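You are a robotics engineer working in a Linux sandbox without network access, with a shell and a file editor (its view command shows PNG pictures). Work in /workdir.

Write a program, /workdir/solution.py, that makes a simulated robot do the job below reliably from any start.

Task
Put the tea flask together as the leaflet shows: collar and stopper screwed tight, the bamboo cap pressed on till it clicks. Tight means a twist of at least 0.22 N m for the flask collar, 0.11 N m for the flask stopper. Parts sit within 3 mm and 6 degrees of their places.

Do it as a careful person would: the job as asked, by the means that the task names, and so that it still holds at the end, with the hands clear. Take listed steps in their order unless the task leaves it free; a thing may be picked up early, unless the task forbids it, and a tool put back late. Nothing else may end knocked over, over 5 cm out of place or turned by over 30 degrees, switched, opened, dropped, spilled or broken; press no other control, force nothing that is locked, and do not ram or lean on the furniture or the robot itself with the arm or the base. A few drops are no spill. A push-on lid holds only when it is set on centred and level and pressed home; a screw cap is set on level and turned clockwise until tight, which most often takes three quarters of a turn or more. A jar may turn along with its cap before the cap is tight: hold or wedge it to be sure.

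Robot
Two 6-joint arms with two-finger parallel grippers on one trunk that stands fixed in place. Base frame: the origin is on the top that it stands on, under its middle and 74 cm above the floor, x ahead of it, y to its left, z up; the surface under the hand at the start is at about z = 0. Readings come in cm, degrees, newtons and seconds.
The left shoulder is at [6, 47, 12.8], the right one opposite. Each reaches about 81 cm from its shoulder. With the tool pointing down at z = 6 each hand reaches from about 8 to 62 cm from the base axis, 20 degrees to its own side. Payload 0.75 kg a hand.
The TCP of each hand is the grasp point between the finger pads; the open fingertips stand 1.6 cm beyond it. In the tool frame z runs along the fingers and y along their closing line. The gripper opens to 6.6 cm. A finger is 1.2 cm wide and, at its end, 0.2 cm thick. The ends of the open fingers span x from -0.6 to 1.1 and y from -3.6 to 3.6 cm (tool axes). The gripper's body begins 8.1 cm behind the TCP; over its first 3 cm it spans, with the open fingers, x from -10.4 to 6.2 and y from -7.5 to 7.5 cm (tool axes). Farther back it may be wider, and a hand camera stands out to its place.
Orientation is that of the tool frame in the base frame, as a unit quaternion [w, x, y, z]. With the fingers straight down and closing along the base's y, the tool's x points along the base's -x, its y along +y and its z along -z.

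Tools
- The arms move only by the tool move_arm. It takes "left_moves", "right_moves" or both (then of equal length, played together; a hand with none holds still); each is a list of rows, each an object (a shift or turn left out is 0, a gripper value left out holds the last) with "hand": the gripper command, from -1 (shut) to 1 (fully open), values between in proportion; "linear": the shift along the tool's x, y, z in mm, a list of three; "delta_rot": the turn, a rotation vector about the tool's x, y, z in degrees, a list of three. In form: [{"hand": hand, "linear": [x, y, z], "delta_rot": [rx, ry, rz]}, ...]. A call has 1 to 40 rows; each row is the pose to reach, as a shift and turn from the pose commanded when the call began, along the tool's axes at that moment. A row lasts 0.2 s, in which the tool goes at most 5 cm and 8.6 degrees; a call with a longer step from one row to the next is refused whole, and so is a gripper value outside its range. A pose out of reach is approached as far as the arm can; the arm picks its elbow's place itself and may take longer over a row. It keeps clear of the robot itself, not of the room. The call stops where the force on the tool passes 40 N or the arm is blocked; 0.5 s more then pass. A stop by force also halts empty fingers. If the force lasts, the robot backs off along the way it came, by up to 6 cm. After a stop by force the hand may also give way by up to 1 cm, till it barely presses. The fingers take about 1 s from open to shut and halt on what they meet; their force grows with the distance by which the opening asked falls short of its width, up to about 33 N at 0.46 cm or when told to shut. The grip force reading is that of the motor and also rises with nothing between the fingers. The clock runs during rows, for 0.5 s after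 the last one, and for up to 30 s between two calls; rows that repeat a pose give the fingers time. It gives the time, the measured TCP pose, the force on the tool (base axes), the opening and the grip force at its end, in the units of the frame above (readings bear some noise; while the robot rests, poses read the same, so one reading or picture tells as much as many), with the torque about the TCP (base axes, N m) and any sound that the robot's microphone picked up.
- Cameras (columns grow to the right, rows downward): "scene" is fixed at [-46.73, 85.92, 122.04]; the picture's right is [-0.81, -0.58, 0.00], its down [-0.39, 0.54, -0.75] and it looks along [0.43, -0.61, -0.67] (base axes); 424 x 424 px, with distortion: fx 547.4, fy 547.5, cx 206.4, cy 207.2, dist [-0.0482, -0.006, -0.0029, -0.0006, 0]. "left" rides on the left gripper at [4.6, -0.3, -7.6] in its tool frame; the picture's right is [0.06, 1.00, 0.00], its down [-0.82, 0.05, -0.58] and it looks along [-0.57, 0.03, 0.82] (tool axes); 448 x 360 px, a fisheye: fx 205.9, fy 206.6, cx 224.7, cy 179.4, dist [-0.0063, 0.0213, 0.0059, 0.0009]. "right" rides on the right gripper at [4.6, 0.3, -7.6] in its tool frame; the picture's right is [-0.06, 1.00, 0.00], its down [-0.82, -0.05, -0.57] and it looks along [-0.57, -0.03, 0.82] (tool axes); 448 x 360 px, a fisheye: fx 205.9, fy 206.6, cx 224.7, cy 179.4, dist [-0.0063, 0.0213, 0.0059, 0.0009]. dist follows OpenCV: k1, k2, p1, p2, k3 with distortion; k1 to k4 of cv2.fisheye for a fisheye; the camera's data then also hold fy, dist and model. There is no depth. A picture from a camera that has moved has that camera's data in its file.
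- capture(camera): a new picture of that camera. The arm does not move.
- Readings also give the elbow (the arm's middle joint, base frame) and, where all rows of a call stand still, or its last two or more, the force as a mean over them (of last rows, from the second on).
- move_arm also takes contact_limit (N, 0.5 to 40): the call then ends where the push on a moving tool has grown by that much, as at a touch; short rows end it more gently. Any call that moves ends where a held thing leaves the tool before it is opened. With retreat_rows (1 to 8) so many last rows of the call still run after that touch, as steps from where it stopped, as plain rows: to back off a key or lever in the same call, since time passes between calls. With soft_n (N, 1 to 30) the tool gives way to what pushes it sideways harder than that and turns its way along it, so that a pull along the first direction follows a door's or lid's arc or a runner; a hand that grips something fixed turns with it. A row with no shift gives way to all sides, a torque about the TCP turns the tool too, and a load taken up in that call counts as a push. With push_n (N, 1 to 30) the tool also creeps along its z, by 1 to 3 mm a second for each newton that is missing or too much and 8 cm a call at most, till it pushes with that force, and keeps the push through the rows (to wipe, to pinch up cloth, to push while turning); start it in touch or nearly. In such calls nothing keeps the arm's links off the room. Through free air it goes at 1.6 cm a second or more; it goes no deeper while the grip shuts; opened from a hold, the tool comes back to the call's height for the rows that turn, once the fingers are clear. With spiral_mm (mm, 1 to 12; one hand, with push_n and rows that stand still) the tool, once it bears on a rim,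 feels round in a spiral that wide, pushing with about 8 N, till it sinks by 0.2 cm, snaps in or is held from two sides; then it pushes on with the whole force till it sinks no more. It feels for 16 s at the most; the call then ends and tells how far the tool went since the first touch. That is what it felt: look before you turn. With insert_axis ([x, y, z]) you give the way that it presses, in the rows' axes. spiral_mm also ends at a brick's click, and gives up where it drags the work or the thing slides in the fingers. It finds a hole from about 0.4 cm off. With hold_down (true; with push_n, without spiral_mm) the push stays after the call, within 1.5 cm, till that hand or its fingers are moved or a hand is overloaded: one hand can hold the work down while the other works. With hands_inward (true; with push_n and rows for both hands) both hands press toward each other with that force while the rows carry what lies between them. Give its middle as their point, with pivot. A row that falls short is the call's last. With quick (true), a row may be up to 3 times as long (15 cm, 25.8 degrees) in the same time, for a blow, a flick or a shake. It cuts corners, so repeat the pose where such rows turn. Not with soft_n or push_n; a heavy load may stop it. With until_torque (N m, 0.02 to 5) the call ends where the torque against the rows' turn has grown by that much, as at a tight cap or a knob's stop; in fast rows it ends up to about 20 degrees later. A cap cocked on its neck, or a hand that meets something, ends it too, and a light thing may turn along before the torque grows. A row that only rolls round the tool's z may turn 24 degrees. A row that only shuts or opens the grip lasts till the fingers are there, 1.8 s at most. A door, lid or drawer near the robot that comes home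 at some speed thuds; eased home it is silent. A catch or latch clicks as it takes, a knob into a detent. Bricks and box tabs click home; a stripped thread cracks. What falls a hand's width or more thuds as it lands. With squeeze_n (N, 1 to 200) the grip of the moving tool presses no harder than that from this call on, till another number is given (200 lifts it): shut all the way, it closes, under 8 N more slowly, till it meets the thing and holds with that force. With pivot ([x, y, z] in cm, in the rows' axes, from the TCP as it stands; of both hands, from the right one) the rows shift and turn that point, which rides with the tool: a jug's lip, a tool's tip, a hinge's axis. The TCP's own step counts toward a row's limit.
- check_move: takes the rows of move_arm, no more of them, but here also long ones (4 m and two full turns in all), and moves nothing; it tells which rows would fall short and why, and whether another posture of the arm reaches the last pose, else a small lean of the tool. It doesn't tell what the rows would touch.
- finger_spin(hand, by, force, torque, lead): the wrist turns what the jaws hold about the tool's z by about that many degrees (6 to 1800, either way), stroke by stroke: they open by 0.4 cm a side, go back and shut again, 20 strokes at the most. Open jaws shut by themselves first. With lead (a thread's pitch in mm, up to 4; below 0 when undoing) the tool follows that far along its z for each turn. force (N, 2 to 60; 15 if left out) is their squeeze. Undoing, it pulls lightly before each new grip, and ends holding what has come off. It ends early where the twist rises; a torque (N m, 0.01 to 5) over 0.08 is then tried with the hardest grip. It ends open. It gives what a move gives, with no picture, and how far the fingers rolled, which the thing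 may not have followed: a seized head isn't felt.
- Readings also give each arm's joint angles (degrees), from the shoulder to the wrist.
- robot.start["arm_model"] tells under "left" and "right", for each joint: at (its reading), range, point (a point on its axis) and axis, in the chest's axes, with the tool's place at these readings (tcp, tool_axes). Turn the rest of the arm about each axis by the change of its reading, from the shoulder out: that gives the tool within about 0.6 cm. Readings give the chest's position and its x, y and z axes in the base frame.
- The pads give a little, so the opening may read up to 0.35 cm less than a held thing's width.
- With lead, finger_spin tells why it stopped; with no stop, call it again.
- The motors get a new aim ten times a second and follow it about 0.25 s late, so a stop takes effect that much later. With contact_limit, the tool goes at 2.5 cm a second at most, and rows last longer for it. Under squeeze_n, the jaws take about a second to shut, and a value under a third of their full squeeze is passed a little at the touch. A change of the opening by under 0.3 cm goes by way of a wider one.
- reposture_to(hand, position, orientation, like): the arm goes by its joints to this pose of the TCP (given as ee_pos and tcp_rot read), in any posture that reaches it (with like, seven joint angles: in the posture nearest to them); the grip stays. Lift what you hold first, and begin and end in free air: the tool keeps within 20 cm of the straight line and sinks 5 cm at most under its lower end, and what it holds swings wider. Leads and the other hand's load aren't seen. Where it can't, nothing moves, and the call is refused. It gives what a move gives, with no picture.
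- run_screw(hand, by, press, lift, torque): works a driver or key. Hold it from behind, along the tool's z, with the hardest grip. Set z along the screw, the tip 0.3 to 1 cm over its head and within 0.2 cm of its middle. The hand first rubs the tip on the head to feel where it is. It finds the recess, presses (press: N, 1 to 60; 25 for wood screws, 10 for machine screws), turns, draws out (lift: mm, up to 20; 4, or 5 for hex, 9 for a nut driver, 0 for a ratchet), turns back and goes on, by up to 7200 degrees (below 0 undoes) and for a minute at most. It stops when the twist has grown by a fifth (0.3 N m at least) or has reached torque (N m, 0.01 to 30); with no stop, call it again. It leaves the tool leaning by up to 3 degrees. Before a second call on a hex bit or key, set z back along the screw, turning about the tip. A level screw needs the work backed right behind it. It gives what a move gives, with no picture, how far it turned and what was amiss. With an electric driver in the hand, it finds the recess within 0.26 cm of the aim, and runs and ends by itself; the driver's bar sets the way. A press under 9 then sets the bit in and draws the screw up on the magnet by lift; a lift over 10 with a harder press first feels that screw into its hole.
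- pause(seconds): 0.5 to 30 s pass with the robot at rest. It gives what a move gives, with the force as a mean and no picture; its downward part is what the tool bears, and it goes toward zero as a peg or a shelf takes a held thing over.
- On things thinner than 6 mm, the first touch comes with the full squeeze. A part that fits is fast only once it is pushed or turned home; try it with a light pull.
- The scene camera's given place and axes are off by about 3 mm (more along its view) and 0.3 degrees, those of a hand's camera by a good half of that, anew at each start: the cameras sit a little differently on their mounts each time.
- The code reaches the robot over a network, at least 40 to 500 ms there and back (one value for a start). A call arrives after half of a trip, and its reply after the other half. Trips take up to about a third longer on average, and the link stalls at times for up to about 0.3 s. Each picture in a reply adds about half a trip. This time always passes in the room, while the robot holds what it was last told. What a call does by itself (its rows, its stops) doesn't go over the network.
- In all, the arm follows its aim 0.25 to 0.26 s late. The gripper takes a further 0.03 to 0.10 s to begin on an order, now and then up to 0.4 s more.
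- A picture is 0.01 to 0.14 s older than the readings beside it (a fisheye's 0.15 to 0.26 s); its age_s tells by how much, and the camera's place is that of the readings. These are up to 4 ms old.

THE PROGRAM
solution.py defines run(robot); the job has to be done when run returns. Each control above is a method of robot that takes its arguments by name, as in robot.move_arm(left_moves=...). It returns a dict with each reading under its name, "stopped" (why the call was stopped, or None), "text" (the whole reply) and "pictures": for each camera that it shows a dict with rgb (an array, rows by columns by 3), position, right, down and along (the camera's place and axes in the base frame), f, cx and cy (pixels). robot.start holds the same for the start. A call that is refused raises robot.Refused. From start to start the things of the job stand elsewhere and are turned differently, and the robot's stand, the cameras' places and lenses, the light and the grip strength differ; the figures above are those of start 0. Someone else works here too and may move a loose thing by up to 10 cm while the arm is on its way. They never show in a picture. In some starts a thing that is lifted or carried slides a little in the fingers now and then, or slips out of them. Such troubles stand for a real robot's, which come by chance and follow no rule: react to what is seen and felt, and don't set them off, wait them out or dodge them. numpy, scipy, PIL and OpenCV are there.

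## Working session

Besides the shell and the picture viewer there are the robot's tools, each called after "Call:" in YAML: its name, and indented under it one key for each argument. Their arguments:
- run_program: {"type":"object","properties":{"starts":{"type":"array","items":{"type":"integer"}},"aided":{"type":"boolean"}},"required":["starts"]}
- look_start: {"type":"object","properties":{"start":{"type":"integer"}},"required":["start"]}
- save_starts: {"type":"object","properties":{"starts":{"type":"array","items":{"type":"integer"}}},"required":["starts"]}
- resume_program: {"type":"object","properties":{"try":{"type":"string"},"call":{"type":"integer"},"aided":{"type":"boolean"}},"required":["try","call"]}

Start 0 reads:
time_s: 0.0
left_ee_pos: [27.88, 7.28, 27.55]
left_tcp_rot: [-0.004, 0.003, 1.0, 0.007]
left_force: [-0.5, 0.1, -0.9]
left_wrist_torque: [-0.02, -0.04, -0.01]
left_gripper_width: 6.59
left_grasp_force: 0.0
left_joint angles: [61.1, 23.1, 0.0, 48.6, 0.1, 109.4, 60.8]
left_elbow: [14.26, 32.05, 38.16]
right_ee_pos: [30.12, -18.37, 24.93]
right_tcp_rot: [-0.004, -0.003, 1.0, -0.004]
right_force: [0.5, -0.4, -0.5]
right_wrist_torque: [-0.08, -0.02, 0.03]
right_gripper_width: 6.62
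right_grasp_force: 0.1
right_joint angles: [49.8, 3.5, 0.0, 81.6, 0.1, 95.6, 49.4]
right_elbow: [10.88, -40.94, 42.24]
chest position: [0.01, -0.02, 12.81]
chest axes: [[1.0, 0.0, 0.0], [0.0, 1.0, 0.0], [0.0, 0.0, 1.0]]
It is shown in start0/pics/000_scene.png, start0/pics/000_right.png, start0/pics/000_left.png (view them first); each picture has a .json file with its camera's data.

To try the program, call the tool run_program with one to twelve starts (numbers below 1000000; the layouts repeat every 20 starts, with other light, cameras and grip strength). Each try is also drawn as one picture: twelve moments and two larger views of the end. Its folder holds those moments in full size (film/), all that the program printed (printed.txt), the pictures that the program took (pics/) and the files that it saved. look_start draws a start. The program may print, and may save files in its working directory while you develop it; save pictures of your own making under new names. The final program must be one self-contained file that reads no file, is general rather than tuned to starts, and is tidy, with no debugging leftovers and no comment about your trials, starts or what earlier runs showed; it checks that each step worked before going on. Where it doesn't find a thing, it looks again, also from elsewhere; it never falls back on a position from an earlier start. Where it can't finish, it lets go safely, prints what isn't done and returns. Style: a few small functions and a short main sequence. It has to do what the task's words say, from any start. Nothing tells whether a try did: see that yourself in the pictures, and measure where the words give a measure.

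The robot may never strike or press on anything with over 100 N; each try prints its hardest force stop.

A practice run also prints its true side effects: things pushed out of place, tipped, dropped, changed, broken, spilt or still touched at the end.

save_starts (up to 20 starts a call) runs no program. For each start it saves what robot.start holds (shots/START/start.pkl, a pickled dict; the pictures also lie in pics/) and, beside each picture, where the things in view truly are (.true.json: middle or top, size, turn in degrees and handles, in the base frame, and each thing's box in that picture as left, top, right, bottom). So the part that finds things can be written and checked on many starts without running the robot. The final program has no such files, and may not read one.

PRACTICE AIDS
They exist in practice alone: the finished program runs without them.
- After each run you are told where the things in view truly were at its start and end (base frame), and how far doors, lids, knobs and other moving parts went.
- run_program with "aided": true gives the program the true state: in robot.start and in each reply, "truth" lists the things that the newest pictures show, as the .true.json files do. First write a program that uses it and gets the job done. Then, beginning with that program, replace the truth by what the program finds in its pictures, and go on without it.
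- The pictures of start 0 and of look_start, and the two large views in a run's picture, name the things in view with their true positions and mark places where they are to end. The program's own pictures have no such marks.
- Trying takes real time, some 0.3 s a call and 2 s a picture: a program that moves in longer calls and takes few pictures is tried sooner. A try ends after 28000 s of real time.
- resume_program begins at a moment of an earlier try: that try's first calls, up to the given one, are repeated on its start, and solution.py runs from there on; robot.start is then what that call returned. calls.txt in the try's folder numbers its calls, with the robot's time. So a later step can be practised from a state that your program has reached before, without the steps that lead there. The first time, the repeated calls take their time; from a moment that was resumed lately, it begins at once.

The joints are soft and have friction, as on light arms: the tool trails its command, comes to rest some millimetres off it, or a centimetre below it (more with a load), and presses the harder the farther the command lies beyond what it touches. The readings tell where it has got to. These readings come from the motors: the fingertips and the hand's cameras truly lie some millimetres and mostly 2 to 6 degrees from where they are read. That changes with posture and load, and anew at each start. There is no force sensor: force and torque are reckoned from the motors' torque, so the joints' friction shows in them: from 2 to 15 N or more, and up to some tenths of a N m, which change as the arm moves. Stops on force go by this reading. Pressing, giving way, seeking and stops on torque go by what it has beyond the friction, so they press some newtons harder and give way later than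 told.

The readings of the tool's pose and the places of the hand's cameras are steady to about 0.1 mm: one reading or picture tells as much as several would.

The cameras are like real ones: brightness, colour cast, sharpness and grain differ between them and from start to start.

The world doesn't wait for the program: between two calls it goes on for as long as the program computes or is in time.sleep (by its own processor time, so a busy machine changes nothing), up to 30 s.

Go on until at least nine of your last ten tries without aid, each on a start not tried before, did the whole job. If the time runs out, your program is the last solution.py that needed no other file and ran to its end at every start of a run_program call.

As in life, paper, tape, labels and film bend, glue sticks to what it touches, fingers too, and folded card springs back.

```bash
cd /workdir; ls -laR . | head -50; cat start0/pics/*.json; nproc; free -g
```

```text
.:
total 16
drwxr-xr-x  4 agent agent 4096 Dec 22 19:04 .
drwxr-xr-x 22 root  root  4096 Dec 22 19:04 ..
drwxr-xr-x  2 agent agent 4096 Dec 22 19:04 pics
drwxr-xr-x  3 agent agent 4096 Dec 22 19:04 start0

./pics:
total 8
drwxr-xr-x 2 agent agent 4096 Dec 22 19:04 .
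drwxr-xr-x 4 agent agent 4096 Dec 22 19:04 ..

./start0:
total 12
drwxr-xr-x 3 agent agent 4096 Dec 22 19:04 .
drwxr-xr-x 4 agent agent 4096 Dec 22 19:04 ..
drwxr-xr-x 2 agent agent 4096 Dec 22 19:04 pics

./start0/pics:
total 712
drwxr-xr-x 2 agent agent   4096 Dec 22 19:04 .
drwxr-xr-x 3 agent agent   4096 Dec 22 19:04 ..
-rw-r--r-- 1 agent agent    270 Jan  1  1970 000_left.json
-rw-r--r-- 1 agent agent 227507 Jan  1  1970 000_left.png
-rw-r--r-- 1 agent agent    274 Jan  1  1970 000_right.json
-rw-r--r-- 1 agent agent 212832 Jan  1  1970 000_right.png
-rw-r--r-- 1 agent agent    278 Jan  1  1970 000_scene.json
-rw-r--r-- 1 agent agent 262304 Jan  1  1970 000_scene.png
{"position": [23.41, 6.79, 35.12], "right": [-0.0532, 0.9984, 0.0158], "down": [0.8222, 0.0348, 0.5681], "along": [0.5667, 0.0432, -0.8228], "f": 205.9, "cx": 224.7, "cy": 179.4, "fy": 206.6, "dist": [-0.0063, 0.0213, 0.0059, 0.0009], "model": "fisheye", "age_s": 0.168}{"position": [25.53, -18.04, 32.74], "right": [0.0544, 0.9984, -0.0083], "down": [0.8224, -0.0401, 0.5676], "along": [0.5663, -0.0377, -0.8233], "f": 205.9, "cx": 224.7, "cy": 179.4, "fy": 206.6, "dist": [-0.0063, 0.0213, 0.0059, 0.0009], "model": "fisheye", "age_s": 0.239}{"position": [-46.73, 85.92, 122.04], "right": [-0.8136, -0.5815, 0.0], "down": [-0.3873, 0.5419, -0.7459], "along": [0.4337, -0.6068, -0.6661], "f": 547.4, "cx": 206.4, "cy": 207.2, "fy": 547.5, "dist": [-0.0482, -0.006, -0.0029, -0.0006, 0], "model": "radial", "age_s": 0.043}2
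               total        used        free      shared  buff/cache   available
Mem:               3           0           3           0           0           3
Swap:              0           0           0
```

View /workdir/start0/pics/000_scene.png

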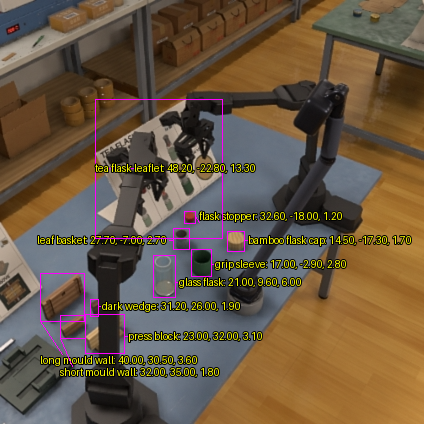

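View /workdir/start0/pics/000_right.png

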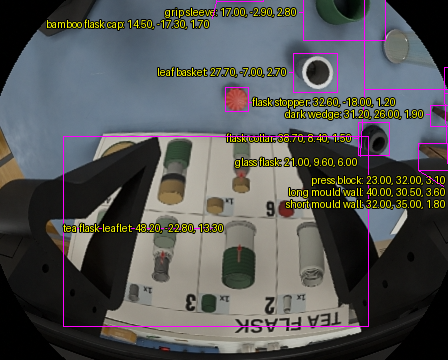

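View /workdir/start0/pics/000_left.png

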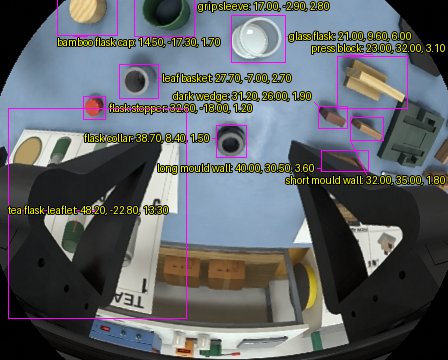

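Call:
save_starts:
  starts: [0,1,2,3,4,5,6,7,8,9,10,11,12,13,14,15,16,17,18,19]

```text
shots/0: start.pkl, pics/000_scene.true.json, pics/000_right.true.json, pics/000_left.true.json
shots/1: start.pkl, pics/000_scene.true.json, pics/000_right.true.json, pics/000_left.true.json
shots/2: start.pkl, pics/000_scene.true.json, pics/000_right.true.json, pics/000_left.true.json
shots/3: start.pkl, pics/000_scene.true.json, pics/000_right.true.json, pics/000_left.true.json
shots/4: start.pkl, pics/000_scene.true.json, pics/000_right.true.json, pics/000_left.true.json
shots/5: start.pkl, pics/000_scene.true.json, pics/000_right.true.json, pics/000_left.true.json
shots/6: start.pkl, pics/000_scene.true.json, pics/000_right.true.json, pics/000_left.true.json
shots/7: start.pkl, pics/000_scene.true.json, pics/000_right.true.json, pics/000_left.true.json
shots/8: start.pkl, pics/000_scene.true.json, pics/000_right.true.json, pics/000_left.true.json
shots/9: start.pkl, pics/000_scene.true.json, pics/000_right.true.json, pics/000_left.true.json
shots/10: start.pkl, pics/000_scene.true.json, pics/000_right.true.json, pics/000_left.true.json
shots/11: start.pkl, pics/000_scene.true.json, pics/000_right.true.json, pics/000_left.true.json
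shots/12: start.pkl, pics/000_scene.true.json, pics/000_right.true.json, pics/000_left.true.json
shots/13: start.pkl, pics/000_scene.true.json, pics/000_right.true.json, pics/000_left.true.json
shots/14: start.pkl, pics/000_scene.true.json, pics/000_right.true.json, pics/000_left.true.json
shots/15: start.pkl, pics/000_scene.true.json, pics/000_right.true.json, pics/000_left.true.json
shots/16: start.pkl, pics/000_scene.true.json, pics/000_right.true.json, pics/000_left.true.json
shots/17: start.pkl, pics/000_scene.true.json, pics/000_right.true.json, pics/000_left.true.json
shots/18: start.pkl, pics/000_scene.true.json, pics/000_right.true.json, pics/000_left.true.json
shots/19: start.pkl, pics/000_scene.true.json, pics/000_right.true.json, pics/000_left.true.json
```

```bash
cd /workdir; ls -R shots/0; cat shots/0/pics/000_scene.true.json; echo; cat shots/0/pics/000_left.true.json; echo; python3 -c "
import pickle
d=pickle.load(open('shots/0/start.pkl','rb'))
for k,v in d.items():
    if k!='pictures': print(k, repr(v))
for c,p in d['pictures'].items():
    print(c,{k:(v if k!='rgb' else v.shape) for k,v in p.items()})
"; python3 -V; pip list 2>/dev/null
```

```text
shots/0:
pics
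start.pkl

shots/0/pics:
000_left.json
000_left.png
000_left.true.json
000_right.json
000_right.png
000_right.true.json
000_scene.json
000_scene.png
000_scene.true.json
{"time_s": 0.0, "things": [{"name": "glass flask", "centre": [21.0, 9.6, 6.0], "size": [5.9, 5.9, 12.0], "yaw": 135.0, "tilt": 0, "foot_top_z": [0.0, 12.0], "box": [153, 255, 175, 297]}, {"name": "grip sleeve", "centre": [17.0, -2.9, 2.8], "size": [6.0, 6.0, 5.6], "yaw": 36.0, "tilt": 0, "foot_top_z": [0.0, 5.6], "box": [191, 249, 211, 276]}, {"name": "leaf basket", "centre": [27.7, -7.0, 2.7], "size": [4.5, 4.5, 5.4], "yaw": 118.0, "tilt": 0, "foot_top_z": [0.0, 5.4], "box": [173, 228, 189, 249]}, {"name": "flask collar", "centre": [38.7, 8.4, 1.5], "size": [5.5, 5.5, 2.9], "yaw": -30.0, "tilt": 0, "foot_top_z": [0.0, 2.9]}, {"name": "flask stopper", "centre": [32.6, -18.0, 1.2], "size": [3.4, 3.4, 2.4], "yaw": 54.0, "tilt": 0, "foot_top_z": [0.0, 2.4], "box": [184, 211, 195, 223]}, {"name": "bamboo flask cap", "centre": [14.5, -17.3, 1.7], "size": [5.5, 5.5, 3.4], "yaw": -179.0, "tilt": 0, "foot_top_z": [0.0, 3.4], "box": [227, 231, 244, 251]}, {"name": "tea flask leaflet", "centre": [48.2, -22.8, 13.3], "size": [42.0, 19.3, 26.5], "yaw": -94.0, "tilt": 0, "foot_top_z": [0.0, 26.5], "box": [95, 99, 222, 238]}, {"name": "dark wedge", "centre": [31.2, 26.0, 1.9], "size": [4.0, 1.6, 3.8], "yaw": -100.0, "tilt": 0, "foot_top_z": [0.0, 3.8], "box": [90, 299, 98, 316]}, {"name": "press block", "centre": [23.0, 32.0, 3.1], "size": [10.8, 5.3, 6.2], "yaw": -96.0, "tilt": 0, "foot_top_z": [0.0, 6.2], "box": [85, 314, 124, 353]}, {"name": "long mould wall", "centre": [40.0, 30.5, 3.6], "size": [13.0, 1.5, 7.2], "yaw": -93.0, "tilt": 0, "foot_top_z": [0.0, 7.2], "box": [40, 273, 84, 321]}, {"name": "short mould wall",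 "centre": [32.0, 35.0, 1.8], "size": [1.2, 6.3, 3.6], "yaw": -10.0, "tilt": 0, "foot_top_z": [0.0, 3.6], "box": [60, 315, 85, 338]}]}
{"time_s": 0.0, "things": [{"name": "glass flask", "centre": [21.0, 9.6, 6.0], "size": [5.9, 5.9, 12.0], "yaw": 135.0, "tilt": 0, "foot_top_z": [0.0, 12.0], "box": [231, 15, 285, 62]}, {"name": "grip sleeve", "centre": [17.0, -2.9, 2.8], "size": [6.0, 6.0, 5.6], "yaw": 36.0, "tilt": 0, "foot_top_z": [0.0, 5.6], "box": [134, -17, 194, 36]}, {"name": "leaf basket", "centre": [27.7, -7.0, 2.7], "size": [4.5, 4.5, 5.4], "yaw": 118.0, "tilt": 0, "foot_top_z": [0.0, 5.4], "box": [119, 64, 158, 98]}, {"name": "flask collar", "centre": [38.7, 8.4, 1.5], "size": [5.5, 5.5, 2.9], "yaw": -30.0, "tilt": 0, "foot_top_z": [0.0, 2.9], "box": [216, 125, 246, 157]}, {"name": "flask stopper", "centre": [32.6, -18.0, 1.2], "size": [3.4, 3.4, 2.4], "yaw": 54.0, "tilt": 0, "foot_top_z": [0.0, 2.4], "box": [83, 96, 105, 119]}, {"name": "bamboo flask cap", "centre": [14.5, -17.3, 1.7], "size": [5.5, 5.5, 3.4], "yaw": -179.0, "tilt": 0, "foot_top_z": [0.0, 3.4], "box": [57, -21, 117, 35]}, {"name": "tea flask leaflet", "centre": [48.2, -22.8, 13.3], "size": [42.0, 19.3, 26.5], "yaw": -94.0, "tilt": 0, "foot_top_z": [0.0, 26.5], "box": [8, 108, 186, 318]}, {"name": "dark wedge", "centre": [31.2, 26.0, 1.9], "size": [4.0, 1.6, 3.8], "yaw": -100.0, "tilt": 0, "foot_top_z": [0.0, 3.8], "box": [318, 106, 347, 128]}, {"name": "press block", "centre": [23.0, 32.0, 3.1], "size": [10.8, 5.3, 6.2], "yaw": -96.0, "tilt": 0, "foot_top_z": [0.0, 6.2], "box": [337, 56, 407, 108]}, {"name": "long mould wall", "centre": [40.0, 30.5, 3.6], "size": [13.0, 1.5, 7.2], "yaw": -93.0, "tilt": 0, "foot_top_z": [0.0, 7.2], "box": [321, 150, 368, 171]}, {"name": "short mould wall", "centre":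 [32.0, 35.0, 1.8], "size": [1.2, 6.3, 3.6], "yaw": -10.0, "tilt": 0, "foot_top_z": [0.0, 3.6], "box": [350, 117, 383, 140]}]}
stopped None
text 'time_s: 0.0\nleft_ee_pos: [27.88, 7.28, 27.55]\nleft_tcp_rot: [-0.004, 0.003, 1.0, 0.007]\nleft_force: [-0.5, 0.1, -0.9]\nleft_wrist_torque: [-0.02, -0.04, -0.01]\nleft_gripper_width: 6.59\nleft_grasp_force: 0.0\nleft_joint angles: [61.1, 23.1, 0.0, 48.6, 0.1, 109.4, 60.8]\nleft_elbow: [14.26, 32.05, 38.16]\nright_ee_pos: [30.12, -18.37, 24.93]\nright_tcp_rot: [-0.004, -0.003, 1.0, -0.004]\nright_force: [0.5, -0.4, -0.5]\nright_wrist_torque: [-0.08, -0.02, 0.03]\nright_gripper_width: 6.62\nright_grasp_force: 0.1\nright_joint angles: [49.8, 3.5, 0.0, 81.6, 0.1, 95.6, 49.4]\nright_elbow: [10.88, -40.94, 42.24]\nchest position: [0.01, -0.02, 12.81]\nchest axes: [[1.0, 0.0, 0.0], [0.0, 1.0, 0.0], [0.0, 0.0, 1.0]]'
time_s 0.0
left_ee_pos [27.88, 7.28, 27.55]
left_tcp_rot [-0.004, 0.003, 1.0, 0.007]
left_force [-0.5, 0.1, -0.9]
left_wrist_torque [-0.02, -0.04, -0.01]
left_gripper_width 6.59
left_grasp_force 0.0
left_joint angles [61.1, 23.1, 0.0, 48.6, 0.1, 109.4, 60.8]
left_elbow [14.26, 32.05, 38.16]
right_ee_pos [30.12, -18.37, 24.93]
right_tcp_rot [-0.004, -0.003, 1.0, -0.004]
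right_force [0.5, -0.4, -0.5]
right_wrist_torque [-0.08, -0.02, 0.03]
right_gripper_width 6.62
right_grasp_force 0.1
right_joint angles [49.8, 3.5, 0.0, 81.6, 0.1, 95.6, 49.4]
right_elbow [10.88, -40.94, 42.24]
chest position [0.01, -0.02, 12.81]
chest axes [[1.0, 0.0, 0.0], [0.0, 1.0, 0.0], [0.0, 0.0, 1.0]]
arm_model {'left': {'at': [61.14, 23.05, 0.0, 48.58, 0.08, 109.35, 60.8], 'range': [[-175.0, 175.0], [-104.0, 70.0], [0.0, 0.0], [2.0, 178.0], [-175.0, 175.0], [-105.0, 126.0], [-175.0, 175.0]], 'point': [[6.0, 47.0, -4.8], [6.0, 47.0, 0.0], [6.0, 47.0, 0.0], [14.32, 31.91, 25.28], [23.48, 15.29, 31.58], [28.06, 6.98, 34.73], [27.96, 7.13, 24.26]], 'axis': [[0.0, 0.0, -1.0], [0.8758, 0.4827, 0.0], [0.0, 0.0, 0.0], [0.8758, 0.4827, 0.0], [-0.4581, 0.8311, -0.3152], [0.876, 0.4823, -0.0013], [0.0094, -0.0144, 0.9999]], 'slides': [False, False, False, False, False, False, False], 'tcp': [27.88, 7.27, 14.76], 'tool_axes': [[-0.9999, 0.0054, 0.0087], [0.0056, 0.9999, 0.0143], [-0.0086, 0.0144, -0.9999]]}, 'right': {'at': [49.83, 3.54, 0.0, 81.63, 0.1, 95.57, 49.41], 'range': [[-175.0, 175.0], [-104.0, 70.0], [0.0, 0.0], [2.0, 178.0], [-175.0, 175.0], [-105.0, 126.0], [-175.0, 175.0]], 'point': [[6.0, -47.0, -4.8], [6.0, -47.0, 0.0], [6.0, -47.0, 0.0], [11.03, -41.04, 29.58], [23.88, -25.81, 31.26], [30.31, -18.2, 32.1], [30.21, -18.29, 21.63]], 'axis': [[0.0, 0.0, 1.0], [-0.7642, 0.645, 0.0], [0.0, 0.0, 0.0], [-0.7642, 0.645, 0.0], [0.6427, 0.7615, 0.0841], [-0.7642, 0.6449, 0.0017], [-0.0096, -0.0088, -0.9999]], 'slides': [False, False, False, False, False, False, False], 'tcp': [30.13, -18.37, 12.13], 'tool_axes': [[-0.9999, -0.0067, 0.0089], [-0.0067, 0.9999, -0.0088], [-0.0088, -0.0088, -0.9999]]}}
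scene {'position': array([-46.73,  85.92, 122.04]), 'right': array([-0.8136, -0.5815,  0.    ]), 'down': array([-0.3873,  0.5419, -0.7459]), 'along': array([ 0.4337, -0.6068, -0.6661]), 'f': 547.4, 'cx': 206.4, 'cy': 207.2, 'fy': 547.5, 'dist': array([-0.0482, -0.006 , -0.0029, -0.0006,  0.    ]), 'model': 'radial', 'age_s': 0.043, 'rgb': (424, 424, 3)}
right {'position': array([ 25.53, -18.04,  32.74]), 'right': array([ 0.0544,  0.9984, -0.0083]), 'down': array([ 0.8224, -0.0401,  0.5676]), 'along': array([ 0.5663, -0.0377, -0.8233]), 'f': 205.9, 'cx': 224.7, 'cy': 179.4, 'fy': 206.6, 'dist': array([-0.0063,  0.0213,  0.0059,  0.0009]), 'model': 'fisheye', 'age_s': 0.239, 'rgb': (360, 448, 3)}
left {'position': array([23.41,  6.79, 35.12]), 'right': array([-0.0532,  0.9984,  0.0158]), 'down': array([0.8222, 0.0348, 0.5681]), 'along': array([ 0.5667,  0.0432, -0.8228]), 'f': 205.9, 'cx': 224.7, 'cy': 179.4, 'fy': 206.6, 'dist': array([-0.0063,  0.0213,  0.0059,  0.0009]), 'model': 'fisheye', 'age_s': 0.168, 'rgb': (360, 448, 3)}
Python 3.13.15
```

```bash
cd /workdir; python3 -c "
import json,glob,pickle
for s in range(20):
    T={}
    for c in ['scene','left','right']:
        for t in json.load(open(f'shots/{s}/pics/000_{c}.true.json'))['things']:
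            T[t['name']]=t
    d=pickle.load(open(f'shots/{s}/start.pkl','rb'))
    print(s, d['left_ee_pos'], d['right_ee_pos'], d['chest position'], d['pictures']['scene']['position'])
    for n,t in T.items(): print('   ',n,t['centre'],t['size'],t['yaw'],t['tilt'],t['foot_top_z'])
"
python3 -c "
from PIL import Image
for c,(w,h) in dict(scene=(424,424),left=(448,360),right=(448,360)).items():
  for k in range(2):
    im=Image.new('RGB',(w*4,h*3))
    for i in range(10):
        im.paste(Image.open(f'shots/{k*10+i}/pics/000_{c}.png'),((i%4)*w,(i//4)*h))
    im.save(f'/tmp/m_{c}{k}.png')
"; python3 -c "import cv2,scipy,numpy;print(cv2.__version__,scipy.__version__,numpy.__version__)"; python3 -c "import torch"; python3 -c "import sklearn"; python3 -c "import matplotlib"; which gcc cc
```

```text
0 [27.88, 7.28, 27.55] [30.12, -18.37, 24.93] [0.01, -0.02, 12.81] [-46.73  85.92 122.04]
    glass flask [21.0, 9.6, 6.0] [5.9, 5.9, 12.0] 135.0 0 [0.0, 12.0]
    grip sleeve [17.0, -2.9, 2.8] [6.0, 6.0, 5.6] 36.0 0 [0.0, 5.6]
    leaf basket [27.7, -7.0, 2.7] [4.5, 4.5, 5.4] 118.0 0 [0.0, 5.4]
    flask collar [38.7, 8.4, 1.5] [5.5, 5.5, 2.9] -30.0 0 [0.0, 2.9]
    flask stopper [32.6, -18.0, 1.2] [3.4, 3.4, 2.4] 54.0 0 [0.0, 2.4]
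    bamboo flask cap [14.5, -17.3, 1.7] [5.5, 5.5, 3.4] -179.0 0 [0.0, 3.4]
    tea flask leaflet [48.2, -22.8, 13.3] [42.0, 19.3, 26.5] -94.0 0 [0.0, 26.5]
    dark wedge [31.2, 26.0, 1.9] [4.0, 1.6, 3.8] -100.0 0 [0.0, 3.8]
    press block [23.0, 32.0, 3.1] [10.8, 5.3, 6.2] -96.0 0 [0.0, 6.2]
    long mould wall [40.0, 30.5, 3.6] [13.0, 1.5, 7.2] -93.0 0 [0.0, 7.2]
    short mould wall [32.0, 35.0, 1.8] [1.2, 6.3, 3.6] -10.0 0 [0.0, 3.6]
1 [39.71, 46.96, 30.69] [29.38, -45.9, 31.26] [0.01, -0.01, 12.79] [-22.21 -12.63 145.29]
    glass flask [19.3, -14.1, 6.0] [5.9, 5.9, 12.0] -177.0 0 [0.0, 12.0]
    grip sleeve [24.1, -4.1, 2.8] [6.0, 6.0, 5.6] 118.0 0 [0.0, 5.6]
    leaf basket [31.7, -27.6, 2.7] [4.5, 4.5, 5.4] 70.0 0 [0.0, 5.4]
    flask collar [13.1, 16.9, 1.5] [5.5, 5.5, 2.9] -177.0 0 [0.0, 2.9]
    flask stopper [15.5, -6.0, 1.2] [3.4, 3.4, 2.4] 22.0 0 [0.0, 2.4]
    bamboo flask cap [33.3, 13.0, 1.7] [5.5, 5.5, 3.4] 157.0 0 [0.0, 3.4]
    long mould wall [40.0, 50.5, 3.6] [13.0, 1.5, 7.2] -93.0 0 [0.0, 7.2]
    dark wedge [31.2, 46.0, 1.9] [4.0, 1.6, 3.8] -100.0 0 [0.0, 3.8]
    short mould wall [32.0, 55.0, 1.8] [1.2, 6.3, 3.6] -10.0 0 [0.0, 3.6]
    press block [23.0, 52.0, 3.1] [10.8, 5.3, 6.2] -96.0 0 [0.0, 6.2]
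    brick mould leaflet [59.4, 71.0, 13.3] [42.0, 19.3, 26.5] -90.0 0 [0.0, 26.5]
    iron mould bed [31.0, 71.0, 1.9] [17.0, 14.0, 3.8] -90.0 0 [0.0, 3.8]
    steel lock bar [42.5, 73.0, 0.5] [1.0, 13.0, 1.0] -2.0 0 [0.0, 1.0]
2 [33.91, 9.69, 24.81] [32.21, -14.49, 24.84] [-0.0, 0.0, 12.8] [ -9.17 -21.03 129.6 ]
    glass flask [23.8, 8.4, 6.0] [5.9, 5.9, 12.0] 57.0 0 [0.0, 12.0]
    grip sleeve [7.0, 15.4, 2.8] [6.0, 6.0, 5.6] 31.0 0 [0.0, 5.6]
    leaf basket [35.6, -3.9, 2.7] [4.5, 4.5, 5.4] -149.0 0 [0.0, 5.4]
    flask collar [40.0, 22.9, 1.5] [5.5, 5.5, 2.9] -157.0 0 [0.0, 2.9]
    flask stopper [23.1, -17.1, 1.2] [3.4, 3.4, 2.4] -137.0 0 [0.0, 2.4]
    bamboo flask cap [26.2, -4.1, 1.7] [5.5, 5.5, 3.4] 166.0 0 [0.0, 3.4]
    tea flask leaflet [56.0, -6.2, 13.3] [42.0, 19.3, 26.5] -94.0 0 [0.0, 26.5]
    dark wedge [31.2, 46.0, 1.9] [4.0, 1.6, 3.8] -100.0 0 [0.0, 3.8]
3 [34.97, 4.98, 24.71] [32.15, -26.73, 30.1] [-0.01, -0.02, 12.8] [-19.7  -43.94  71.01]
    glass flask [28.4, -5.4, 6.0] [5.9, 5.9, 12.0] 42.0 0 [0.0, 12.0]
    grip sleeve [36.8, 26.7, 2.8] [6.0, 6.0, 5.6] -46.0 0 [0.0, 5.6]
    leaf basket [29.2, -26.5, 2.7] [4.5, 4.5, 5.4] -71.0 0 [0.0, 5.4]
    flask collar [20.6, 11.2, 1.5] [5.5, 5.5, 2.9] -91.0 0 [0.0, 2.9]
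    flask stopper [38.0, -3.6, 1.2] [3.4, 3.4, 2.4] 161.0 0 [0.0, 2.4]
    bamboo flask cap [24.0, 20.7, 1.7] [5.5, 5.5, 3.4] -14.0 0 [0.0, 3.4]
    tea flask leaflet [52.1, -6.8, 13.3] [42.0, 19.3, 26.5] -89.0 0 [0.0, 26.5]
4 [38.72, 35.38, 24.97] [30.1, -47.06, 32.51] [0.01, 0.0, 12.77] [-31.96  34.07  82.16]
    glass flask [16.7, 16.6, 6.0] [5.9, 5.9, 12.0] -119.0 0 [0.0, 12.0]
    grip sleeve [22.7, 6.8, 2.8] [6.0, 6.0, 5.6] -92.0 0 [0.0, 5.6]
    leaf basket [31.6, -6.9, 2.7] [4.5, 4.5, 5.4] 133.0 0 [0.0, 5.4]
    flask collar [41.5, 26.2, 1.5] [5.5, 5.5, 2.9] 175.0 0 [0.0, 2.9]
    flask stopper [31.6, 4.9, 1.2] [3.4, 3.4, 2.4] -98.0 0 [0.0, 2.4]
    bamboo flask cap [21.0, -8.9, 1.7] [5.5, 5.5, 3.4] -104.0 0 [0.0, 3.4]
    long mould wall [40.0, 50.5, 3.6] [13.0, 1.5, 7.2] -93.0 0 [0.0, 7.2]
    dark wedge [31.2, 46.0, 1.9] [4.0, 1.6, 3.8] -100.0 0 [0.0, 3.8]
    short mould wall [32.0, 55.0, 1.8] [1.2, 6.3, 3.6] -10.0 0 [0.0, 3.6]
    press block [23.0, 52.0, 3.1] [10.8, 5.3, 6.2] -96.0 0 [0.0, 6.2]
    iron mould bed [31.0, 71.0, 1.9] [17.0, 14.0, 3.8] -90.0 0 [0.0, 3.8]
    brick mould leaflet [59.4, 71.0, 13.3] [42.0, 19.3, 26.5] -90.0 0 [0.0, 26.5]
    steel lock bar [42.5, 73.0, 0.5] [1.0, 13.0, 1.0] -2.0 0 [0.0, 1.0]
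5 [29.82, 18.86, 24.89] [34.92, -5.28, 24.43] [-0.01, -0.0, 12.8] [-3.02 18.66 98.04]
    glass flask [11.3, -10.9, 6.0] [5.9, 5.9, 12.0] 118.0 0 [0.0, 12.0]
    grip sleeve [4.0, 13.5, 2.8] [6.0, 6.0, 5.6] 136.0 0 [0.0, 5.6]
    leaf basket [16.6, 22.5, 2.7] [4.5, 4.5, 5.4] 48.0 0 [0.0, 5.4]
    flask collar [22.1, 16.1, 1.5] [5.5, 5.5, 2.9] -125.0 0 [0.0, 2.9]
    flask stopper [31.4, 17.9, 1.2] [3.4, 3.4, 2.4] 148.0 0 [0.0, 2.4]
    bamboo flask cap [14.3, 9.8, 1.7] [5.5, 5.5, 3.4] 173.0 0 [0.0, 3.4]
    tea flask leaflet [42.5, -3.1, 13.3] [42.0, 19.3, 26.5] -126.0 0 [0.0, 26.5]
6 [30.06, 46.94, 32.52] [30.03, -46.98, 32.03] [0.01, 0.01, 12.8] [-13.77  12.37 108.81]
    glass flask [22.8, -16.7, 6.0] [5.9, 5.9, 12.0] 66.0 0 [0.0, 12.0]
    grip sleeve [14.0, 15.1, 2.8] [6.0, 6.0, 5.6] 157.0 0 [0.0, 5.6]
    leaf basket [19.3, -3.0, 2.7] [4.5, 4.5, 5.4] -27.0 0 [0.0, 5.4]
    flask collar [31.6, 15.4, 1.5] [5.5, 5.5, 2.9] -92.0 0 [0.0, 2.9]
    flask stopper [34.3, -6.9, 1.2] [3.4, 3.4, 2.4] -105.0 0 [0.0, 2.4]
    bamboo flask cap [26.7, 5.6, 1.7] [5.5, 5.5, 3.4] -131.0 0 [0.0, 3.4]
    long mould wall [35.0, 55.5, 3.6] [13.0, 1.5, 7.2] -93.0 0 [0.0, 7.2]
    dark wedge [26.2, 51.0, 1.9] [4.0, 1.6, 3.8] -100.0 0 [0.0, 3.8]
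    short mould wall [27.0, 60.0, 1.8] [1.2, 6.3, 3.6] -10.0 0 [0.0, 3.6]
    press block [18.0, 57.0, 3.1] [10.8, 5.3, 6.2] -96.0 0 [0.0, 6.2]
    iron mould bed [26.0, 76.0, 1.9] [17.0, 14.0, 3.8] -90.0 0 [0.0, 3.8]
    brick mould leaflet [54.4, 76.0, 13.3] [42.0, 19.3, 26.5] -90.0 0 [0.0, 26.5]
    steel lock bar [37.5, 78.0, 0.5] [1.0, 13.0, 1.0] -2.0 0 [0.0, 1.0]
7 [39.69, 47.02, 30.0] [25.93, -40.19, 30.66] [0.0, -0.0, 12.8] [-23.68 -12.19 139.31]
    glass flask [19.1, -29.6, 6.0] [5.9, 5.9, 12.0] 26.0 0 [0.0, 12.0]
    grip sleeve [23.3, 19.8, 2.8] [6.0, 6.0, 5.6] -64.0 0 [0.0, 5.6]
    leaf basket [33.0, -18.4, 2.7] [4.5, 4.5, 5.4] 16.0 0 [0.0, 5.4]
    flask collar [37.7, 26.2, 1.5] [5.5, 5.5, 2.9] -121.0 0 [0.0, 2.9]
    flask stopper [32.2, -8.9, 1.2] [3.4, 3.4, 2.4] 18.0 0 [0.0, 2.4]
    bamboo flask cap [30.6, 8.9, 1.7] [5.5, 5.5, 3.4] -143.0 0 [0.0, 3.4]
    long mould wall [40.0, 50.5, 3.6] [13.0, 1.5, 7.2] -93.0 0 [0.0, 7.2]
    dark wedge [31.1, 46.0, 1.9] [4.0, 1.6, 3.8] -100.0 0 [0.0, 3.8]
    short mould wall [32.0, 55.0, 1.8] [1.2, 6.3, 3.6] -10.0 0 [0.0, 3.6]
    press block [23.0, 52.0, 3.1] [10.8, 5.3, 6.2] -96.0 0 [0.0, 6.2]
    brick mould leaflet [59.3, 71.0, 13.3] [42.0, 19.3, 26.5] -90.0 0 [0.0, 26.5]
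    iron mould bed [31.0, 71.0, 1.9] [17.0, 14.0, 3.8] -90.0 0 [0.0, 3.8]
    steel lock bar [42.5, 73.0, 0.5] [1.0, 13.0, 1.0] -2.0 0 [0.0, 1.0]
8 [34.12, 8.79, 24.75] [36.07, -26.98, 24.92] [0.01, 0.0, 12.81] [-14.57 -38.49  82.9 ]
    glass flask [22.1, -7.1, 6.0] [5.9, 5.9, 12.0] -67.0 0 [0.0, 12.0]
    grip sleeve [24.5, 24.6, 2.8] [6.0, 6.0, 5.6] 29.0 0 [0.0, 5.6]
    leaf basket [25.5, 9.7, 2.7] [4.5, 4.5, 5.4] 160.0 0 [0.0, 5.4]
    flask collar [39.0, 4.7, 1.5] [5.5, 5.5, 2.9] 80.0 0 [0.0, 2.9]
    flask stopper [27.6, -20.1, 1.2] [3.4, 3.4, 2.4] -104.0 0 [0.0, 2.4]
    bamboo flask cap [36.5, -8.1, 1.7] [5.5, 5.5, 3.4] -61.0 0 [0.0, 3.4]
    tea flask leaflet [55.1, 10.5, 13.3] [42.0, 19.3, 26.5] -88.0 0 [0.0, 26.5]
9 [39.65, 46.98, 27.43] [35.04, -34.29, 28.07] [0.01, -0.01, 12.8] [ 1.0000e-02 -1.5320e+01  1.0915e+02]
    glass flask [7.8, -14.6, 6.0] [5.9, 5.9, 12.0] 47.0 0 [0.0, 12.0]
    grip sleeve [20.5, -9.6, 2.8] [6.0, 6.0, 5.6] -49.0 0 [0.0, 5.6]
    leaf basket [34.1, -6.6, 2.7] [4.5, 4.5, 5.4] 1.0 0 [0.0, 5.4]
    flask collar [18.1, 12.4, 1.5] [5.5, 5.5, 2.9] 82.0 0 [0.0, 2.9]
    flask stopper [19.6, 1.5, 1.2] [3.4, 3.4, 2.4] 58.0 0 [0.0, 2.4]
    bamboo flask cap [32.8, 13.5, 1.7] [5.5, 5.5, 3.4] -1.0 0 [0.0, 3.4]
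    long mould wall [40.0, 50.5, 3.6] [13.0, 1.5, 7.2] -93.0 0 [0.0, 7.2]
    dark wedge [31.2, 46.0, 1.9] [4.0, 1.6, 3.8] -100.0 0 [0.0, 3.8]
    short mould wall [32.0, 55.0, 1.8] [1.2, 6.3, 3.6] -10.0 0 [0.0, 3.6]
    press block [23.0, 52.0, 3.1] [10.8, 5.3, 6.2] -96.0 0 [0.0, 6.2]
    brick mould leaflet [59.4, 71.0, 13.3] [42.0, 19.3, 26.5] -90.0 0 [0.0, 26.5]
    iron mould bed [31.0, 71.0, 1.9] [17.0, 14.0, 3.8] -90.0 0 [0.0, 3.8]
    steel lock bar [42.5, 73.0, 0.5] [1.0, 13.0, 1.0] -2.0 0 [0.0, 1.0]
    tea flask leaflet [56.8, 10.1, 13.3] [42.0, 19.3, 26.5] -84.0 0 [0.0, 26.5]
10 [28.7, 2.88, 24.79] [29.89, -18.69, 24.93] [0.0, -0.01, 12.77] [-12.41  28.15 124.09]
    glass flask [29.3, 0.5, 6.0] [5.9, 5.9, 12.0] 32.0 0 [0.0, 12.0]
    grip sleeve [17.1, 8.2, 2.8] [6.0, 6.0, 5.6] 139.0 0 [0.0, 5.6]
    leaf basket [20.3, -16.7, 2.7] [4.5, 4.5, 5.4] -45.0 0 [0.0, 5.4]
    flask collar [16.3, -2.7, 1.5] [5.5, 5.5, 2.9] -100.0 0 [0.0, 2.9]
    flask stopper [38.3, -11.1, 1.2] [3.4, 3.4, 2.4] -83.0 0 [0.0, 2.4]
    bamboo flask cap [29.2, -14.4, 1.7] [5.5, 5.5, 3.4] -27.0 0 [0.0, 3.4]
    tea flask leaflet [53.9, -5.9, 13.3] [42.0, 19.3, 26.5] -91.0 0 [0.0, 26.5]
11 [30.07, 47.0, 32.5] [27.88, -31.2, 35.45] [0.01, 0.01, 12.8] [  6.74   9.32 106.59]
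    glass flask [20.4, -4.3, 6.0] [5.9, 5.9, 12.0] 59.0 0 [0.0, 12.0]
    grip sleeve [23.9, 20.6, 2.8] [6.0, 6.0, 5.6] -117.0 0 [0.0, 5.6]
    leaf basket [39.6, -17.7, 2.7] [4.5, 4.5, 5.4] 109.0 0 [0.0, 5.4]
    flask collar [20.9, 9.9, 1.5] [5.5, 5.5, 2.9] -141.0 0 [0.0, 2.9]
    flask stopper [24.1, -16.7, 1.2] [3.4, 3.4, 2.4] -6.0 0 [0.0, 2.4]
    bamboo flask cap [30.2, 9.7, 1.7] [5.5, 5.5, 3.4] -90.0 0 [0.0, 3.4]
    dark wedge [31.2, 46.0, 1.9] [4.0, 1.6, 3.8] -100.0 0 [0.0, 3.8]
    long mould wall [40.0, 50.5, 3.6] [13.0, 1.5, 7.2] -93.0 0 [0.0, 7.2]
    press block [23.0, 52.0, 3.1] [10.8, 5.3, 6.2] -96.0 0 [0.0, 6.2]
    short mould wall [32.0, 55.0, 1.8] [1.2, 6.3, 3.6] -10.0 0 [0.0, 3.6]
    iron mould bed [31.0, 71.0, 1.9] [17.0, 14.0, 3.8] -90.0 0 [0.0, 3.8]
    steel lock bar [42.5, 73.0, 0.5] [1.0, 13.0, 1.0] -2.0 0 [0.0, 1.0]
    brick mould leaflet [59.4, 71.0, 13.3] [42.0, 19.3, 26.5] -90.0 0 [0.0, 26.5]
12 [28.79, 1.58, 24.77] [29.18, -29.98, 32.7] [-0.0, 0.0, 12.81] [-0.95  1.49 91.05]
    glass flask [30.8, -14.8, 6.0] [5.9, 5.9, 12.0] -168.0 0 [0.0, 12.0]
    grip sleeve [24.3, 4.0, 2.8] [6.0, 6.0, 5.6] 117.0 0 [0.0, 5.6]
    leaf basket [35.4, -28.4, 2.7] [4.5, 4.5, 5.4] -174.0 0 [0.0, 5.4]
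    flask collar [30.2, 15.0, 1.5] [5.5, 5.5, 2.9] -117.0 0 [0.0, 2.9]
    flask stopper [38.8, -0.4, 1.2] [3.4, 3.4, 2.4] -149.0 0 [0.0, 2.4]
    bamboo flask cap [18.6, -8.5, 1.7] [5.5, 5.5, 3.4] 73.0 0 [0.0, 3.4]
    tea flask leaflet [55.8, -7.5, 13.3] [42.0, 19.3, 26.5] -81.0 0 [0.0, 26.5]
13 [33.68, 24.73, 24.96] [39.61, -47.05, 24.4] [0.0, 0.01, 12.78] [-11.97   3.99 101.21]
    glass flask [17.3, 15.8, 6.0] [5.9, 5.9, 12.0] 47.0 0 [0.0, 12.0]
    grip sleeve [18.9, -7.8, 2.8] [6.0, 6.0, 5.6] -17.0 0 [0.0, 5.6]
    leaf basket [22.0, 1.9, 2.7] [4.5, 4.5, 5.4] -163.0 0 [0.0, 5.4]
    flask collar [29.7, 2.5, 1.5] [5.5, 5.5, 2.9] -83.0 0 [0.0, 2.9]
    flask stopper [32.3, -17.4, 1.2] [3.4, 3.4, 2.4] 65.0 0 [0.0, 2.4]
    bamboo flask cap [28.1, 12.2, 1.7] [5.5, 5.5, 3.4] 107.0 0 [0.0, 3.4]
    dark wedge [26.2, 51.0, 1.9] [4.0, 1.6, 3.8] -100.0 0 [0.0, 3.8]
    long mould wall [35.0, 55.5, 3.6] [13.0, 1.5, 7.2] -93.0 0 [0.0, 7.2]
    tea flask leaflet [51.8, -5.1, 13.3] [42.0, 19.3, 26.5] -89.0 0 [0.0, 26.5]
    press block [18.0, 57.0, 3.1] [10.8, 5.3, 6.2] -96.0 0 [0.0, 6.2]
    short mould wall [27.0, 60.0, 1.8] [1.2, 6.3, 3.6] -10.0 0 [0.0, 3.6]
14 [34.9, 5.08, 24.82] [37.54, -28.92, 24.88] [-0.0, 0.02, 12.8] [-21.37 -54.04  63.46]
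    glass flask [17.0, -6.0, 6.0] [5.9, 5.9, 12.0] 112.0 0 [0.0, 12.0]
    grip sleeve [28.9, 7.4, 2.8] [6.0, 6.0, 5.6] 154.0 0 [0.0, 5.6]
    leaf basket [35.6, -3.5, 2.7] [4.5, 4.5, 5.4] -88.0 0 [0.0, 5.4]
    flask collar [24.7, 30.9, 1.5] [5.5, 5.5, 2.9] 108.0 0 [0.0, 2.9]
    flask stopper [30.6, -21.1, 1.2] [3.4, 3.4, 2.4] 35.0 0 [0.0, 2.4]
    bamboo flask cap [14.2, 7.4, 1.7] [5.5, 5.5, 3.4] 166.0 0 [0.0, 3.4]
    tea flask leaflet [54.8, 1.5, 13.3] [42.0, 19.3, 26.5] -84.0 0 [0.0, 26.5]
15 [32.21, 14.44, 24.88] [39.56, -46.94, 24.24] [-0.01, -0.0, 12.79] [ -2.45 -10.54 109.35]
    glass flask [26.4, 2.1, 6.0] [5.9, 5.9, 12.0] 98.0 0 [0.0, 12.0]
    grip sleeve [15.2, -10.0, 2.8] [6.0, 6.0, 5.6] -58.0 0 [0.0, 5.6]
    leaf basket [24.0, -8.9, 2.7] [4.5, 4.5, 5.4] 80.0 0 [0.0, 5.4]
    flask collar [21.2, 31.6, 1.5] [5.5, 5.5, 2.9] -87.0 0 [0.0, 2.9]
    flask stopper [18.8, 14.0, 1.2] [3.4, 3.4, 2.4] 100.0 0 [0.0, 2.4]
    bamboo flask cap [13.8, 2.1, 1.7] [5.5, 5.5, 3.4] -22.0 0 [0.0, 3.4]
    tea flask leaflet [51.1, 0.4, 13.3] [42.0, 19.3, 26.5] -87.0 0 [0.0, 26.5]
    dark wedge [26.2, 51.0, 1.9] [4.0, 1.6, 3.8] -100.0 0 [0.0, 3.8]
16 [33.99, 9.41, 24.79] [32.57, -13.59, 27.01] [-0.0, -0.01, 12.79] [ -6.54 -29.52 132.29]
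    glass flask [35.7, 3.4, 6.0] [5.9, 5.9, 12.0] -175.0 0 [0.0, 12.0]
    grip sleeve [26.5, -11.9, 2.8] [6.0, 6.0, 5.6] 128.0 0 [0.0, 5.6]
    leaf basket [36.9, -4.4, 2.7] [4.5, 4.5, 5.4] 67.0 0 [0.0, 5.4]
    flask collar [17.0, 15.7, 1.5] [5.5, 5.5, 2.9] -167.0 0 [0.0, 2.9]
    flask stopper [14.5, -7.3, 1.2] [3.4, 3.4, 2.4] -168.0 0 [0.0, 2.4]
    bamboo flask cap [32.6, -24.9, 1.7] [5.5, 5.5, 3.4] 27.0 0 [0.0, 3.4]
    tea flask leaflet [57.9, -8.0, 13.3] [42.0, 19.3, 26.5] -91.0 0 [0.0, 26.5]
    dark wedge [31.2, 36.0, 1.9] [4.0, 1.6, 3.8] -100.0 0 [0.0, 3.8]
    long mould wall [40.0, 40.5, 3.6] [13.0, 1.5, 7.2] -93.0 0 [0.0, 7.2]
    press block [23.0, 42.0, 3.1] [10.8, 5.3, 6.2] -96.0 0 [0.0, 6.2]
    short mould wall [32.0, 45.0, 1.8] [1.2, 6.3, 3.6] -10.0 0 [0.0, 3.6]
17 [28.81, 1.48, 24.74] [39.55, -33.06, 24.95] [0.0, -0.01, 12.79] [  3.36 -14.19  99.48]
    glass flask [37.3, -12.5, 6.0] [5.9, 5.9, 12.0] -122.0 0 [0.0, 12.0]
    grip sleeve [23.0, 1.2, 2.8] [6.0, 6.0, 5.6] -143.0 0 [0.0, 5.6]
    leaf basket [38.9, 0.4, 2.7] [4.5, 4.5, 5.4] 162.0 0 [0.0, 5.4]
    flask collar [30.8, 16.0, 1.5] [5.5, 5.5, 2.9] 134.0 0 [0.0, 2.9]
    flask stopper [25.7, -13.2, 1.2] [3.4, 3.4, 2.4] -179.0 0 [0.0, 2.4]
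    bamboo flask cap [20.2, -19.6, 1.7] [5.5, 5.5, 3.4] 97.0 0 [0.0, 3.4]
    tea flask leaflet [57.1, 2.3, 13.3] [42.0, 19.3, 26.5] -91.0 0 [0.0, 26.5]
18 [28.68, 2.87, 24.72] [39.64, -46.93, 24.49] [0.01, 0.01, 12.8] [ -4.37 -21.15 107.07]
    glass flask [30.6, -10.5, 6.0] [5.9, 5.9, 12.0] -88.0 0 [0.0, 12.0]
    grip sleeve [12.3, 16.8, 2.8] [6.0, 6.0, 5.6] 176.0 0 [0.0, 5.6]
    leaf basket [23.6, 10.4, 2.7] [4.5, 4.5, 5.4] 47.0 0 [0.0, 5.4]
    flask collar [21.0, -3.4, 1.5] [5.5, 5.5, 2.9] 82.0 0 [0.0, 2.9]
    flask stopper [16.2, -15.2, 1.2] [3.4, 3.4, 2.4] -126.0 0 [0.0, 2.4]
    bamboo flask cap [21.6, 29.5, 1.7] [5.5, 5.5, 3.4] 93.0 0 [0.0, 3.4]
    tea flask leaflet [50.8, -4.8, 13.3] [42.0, 19.3, 26.5] -79.0 0 [0.0, 26.5]
    dark wedge [26.2, 41.0, 1.9] [4.0, 1.6, 3.8] -100.0 0 [0.0, 3.8]
19 [33.49, 11.08, 24.85] [26.26, -11.89, 28.92] [-0.01, 0.01, 12.79] [-13.89  19.54  98.13]
    glass flask [36.2, -0.5, 6.0] [5.9, 5.9, 12.0] 79.0 0 [0.0, 12.0]
    grip sleeve [34.4, 16.1, 2.8] [6.0, 6.0, 5.6] -72.0 0 [0.0, 5.6]
    leaf basket [10.9, 11.5, 2.7] [4.5, 4.5, 5.4] 167.0 0 [0.0, 5.4]
    flask collar [33.8, 27.2, 1.5] [5.5, 5.5, 2.9] -125.0 0 [0.0, 2.9]
    flask stopper [13.0, -21.1, 1.2] [3.4, 3.4, 2.4] -116.0 0 [0.0, 2.4]
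    bamboo flask cap [25.5, -11.9, 1.7] [5.5, 5.5, 3.4] 167.0 0 [0.0, 3.4]
    tea flask leaflet [54.7, -1.6, 13.3] [42.0, 19.3, 26.5] -87.0 0 [0.0, 26.5]
    dark wedge [31.1, 46.0, 1.9] [4.0, 1.6, 3.8] -100.0 0 [0.0, 3.8]
4.12.0 1.16.1 2.3.5Traceback (most recent call last):
  File "<string>", line 1, in <module>
    import torch
ModuleNotFoundError: No module named 'torch'
Traceback (most recent call last):
  File "<string>", line 1, in <module>
    import sklearn
ModuleNotFoundError: No module named 'sklearn'
Traceback (most recent call last):
  File "<string>", line 1, in <module>
    import matplotlib
ModuleNotFoundError: No module named 'matplotlib'
which: no gcc in (/usr/local/sbin:/usr/local/bin:/usr/sbin:/usr/bin:/sbin:/bin)
which: no cc in (/usr/local/sbin:/usr/local/bin:/usr/sbin:/usr/bin:/sbin:/bin)
```

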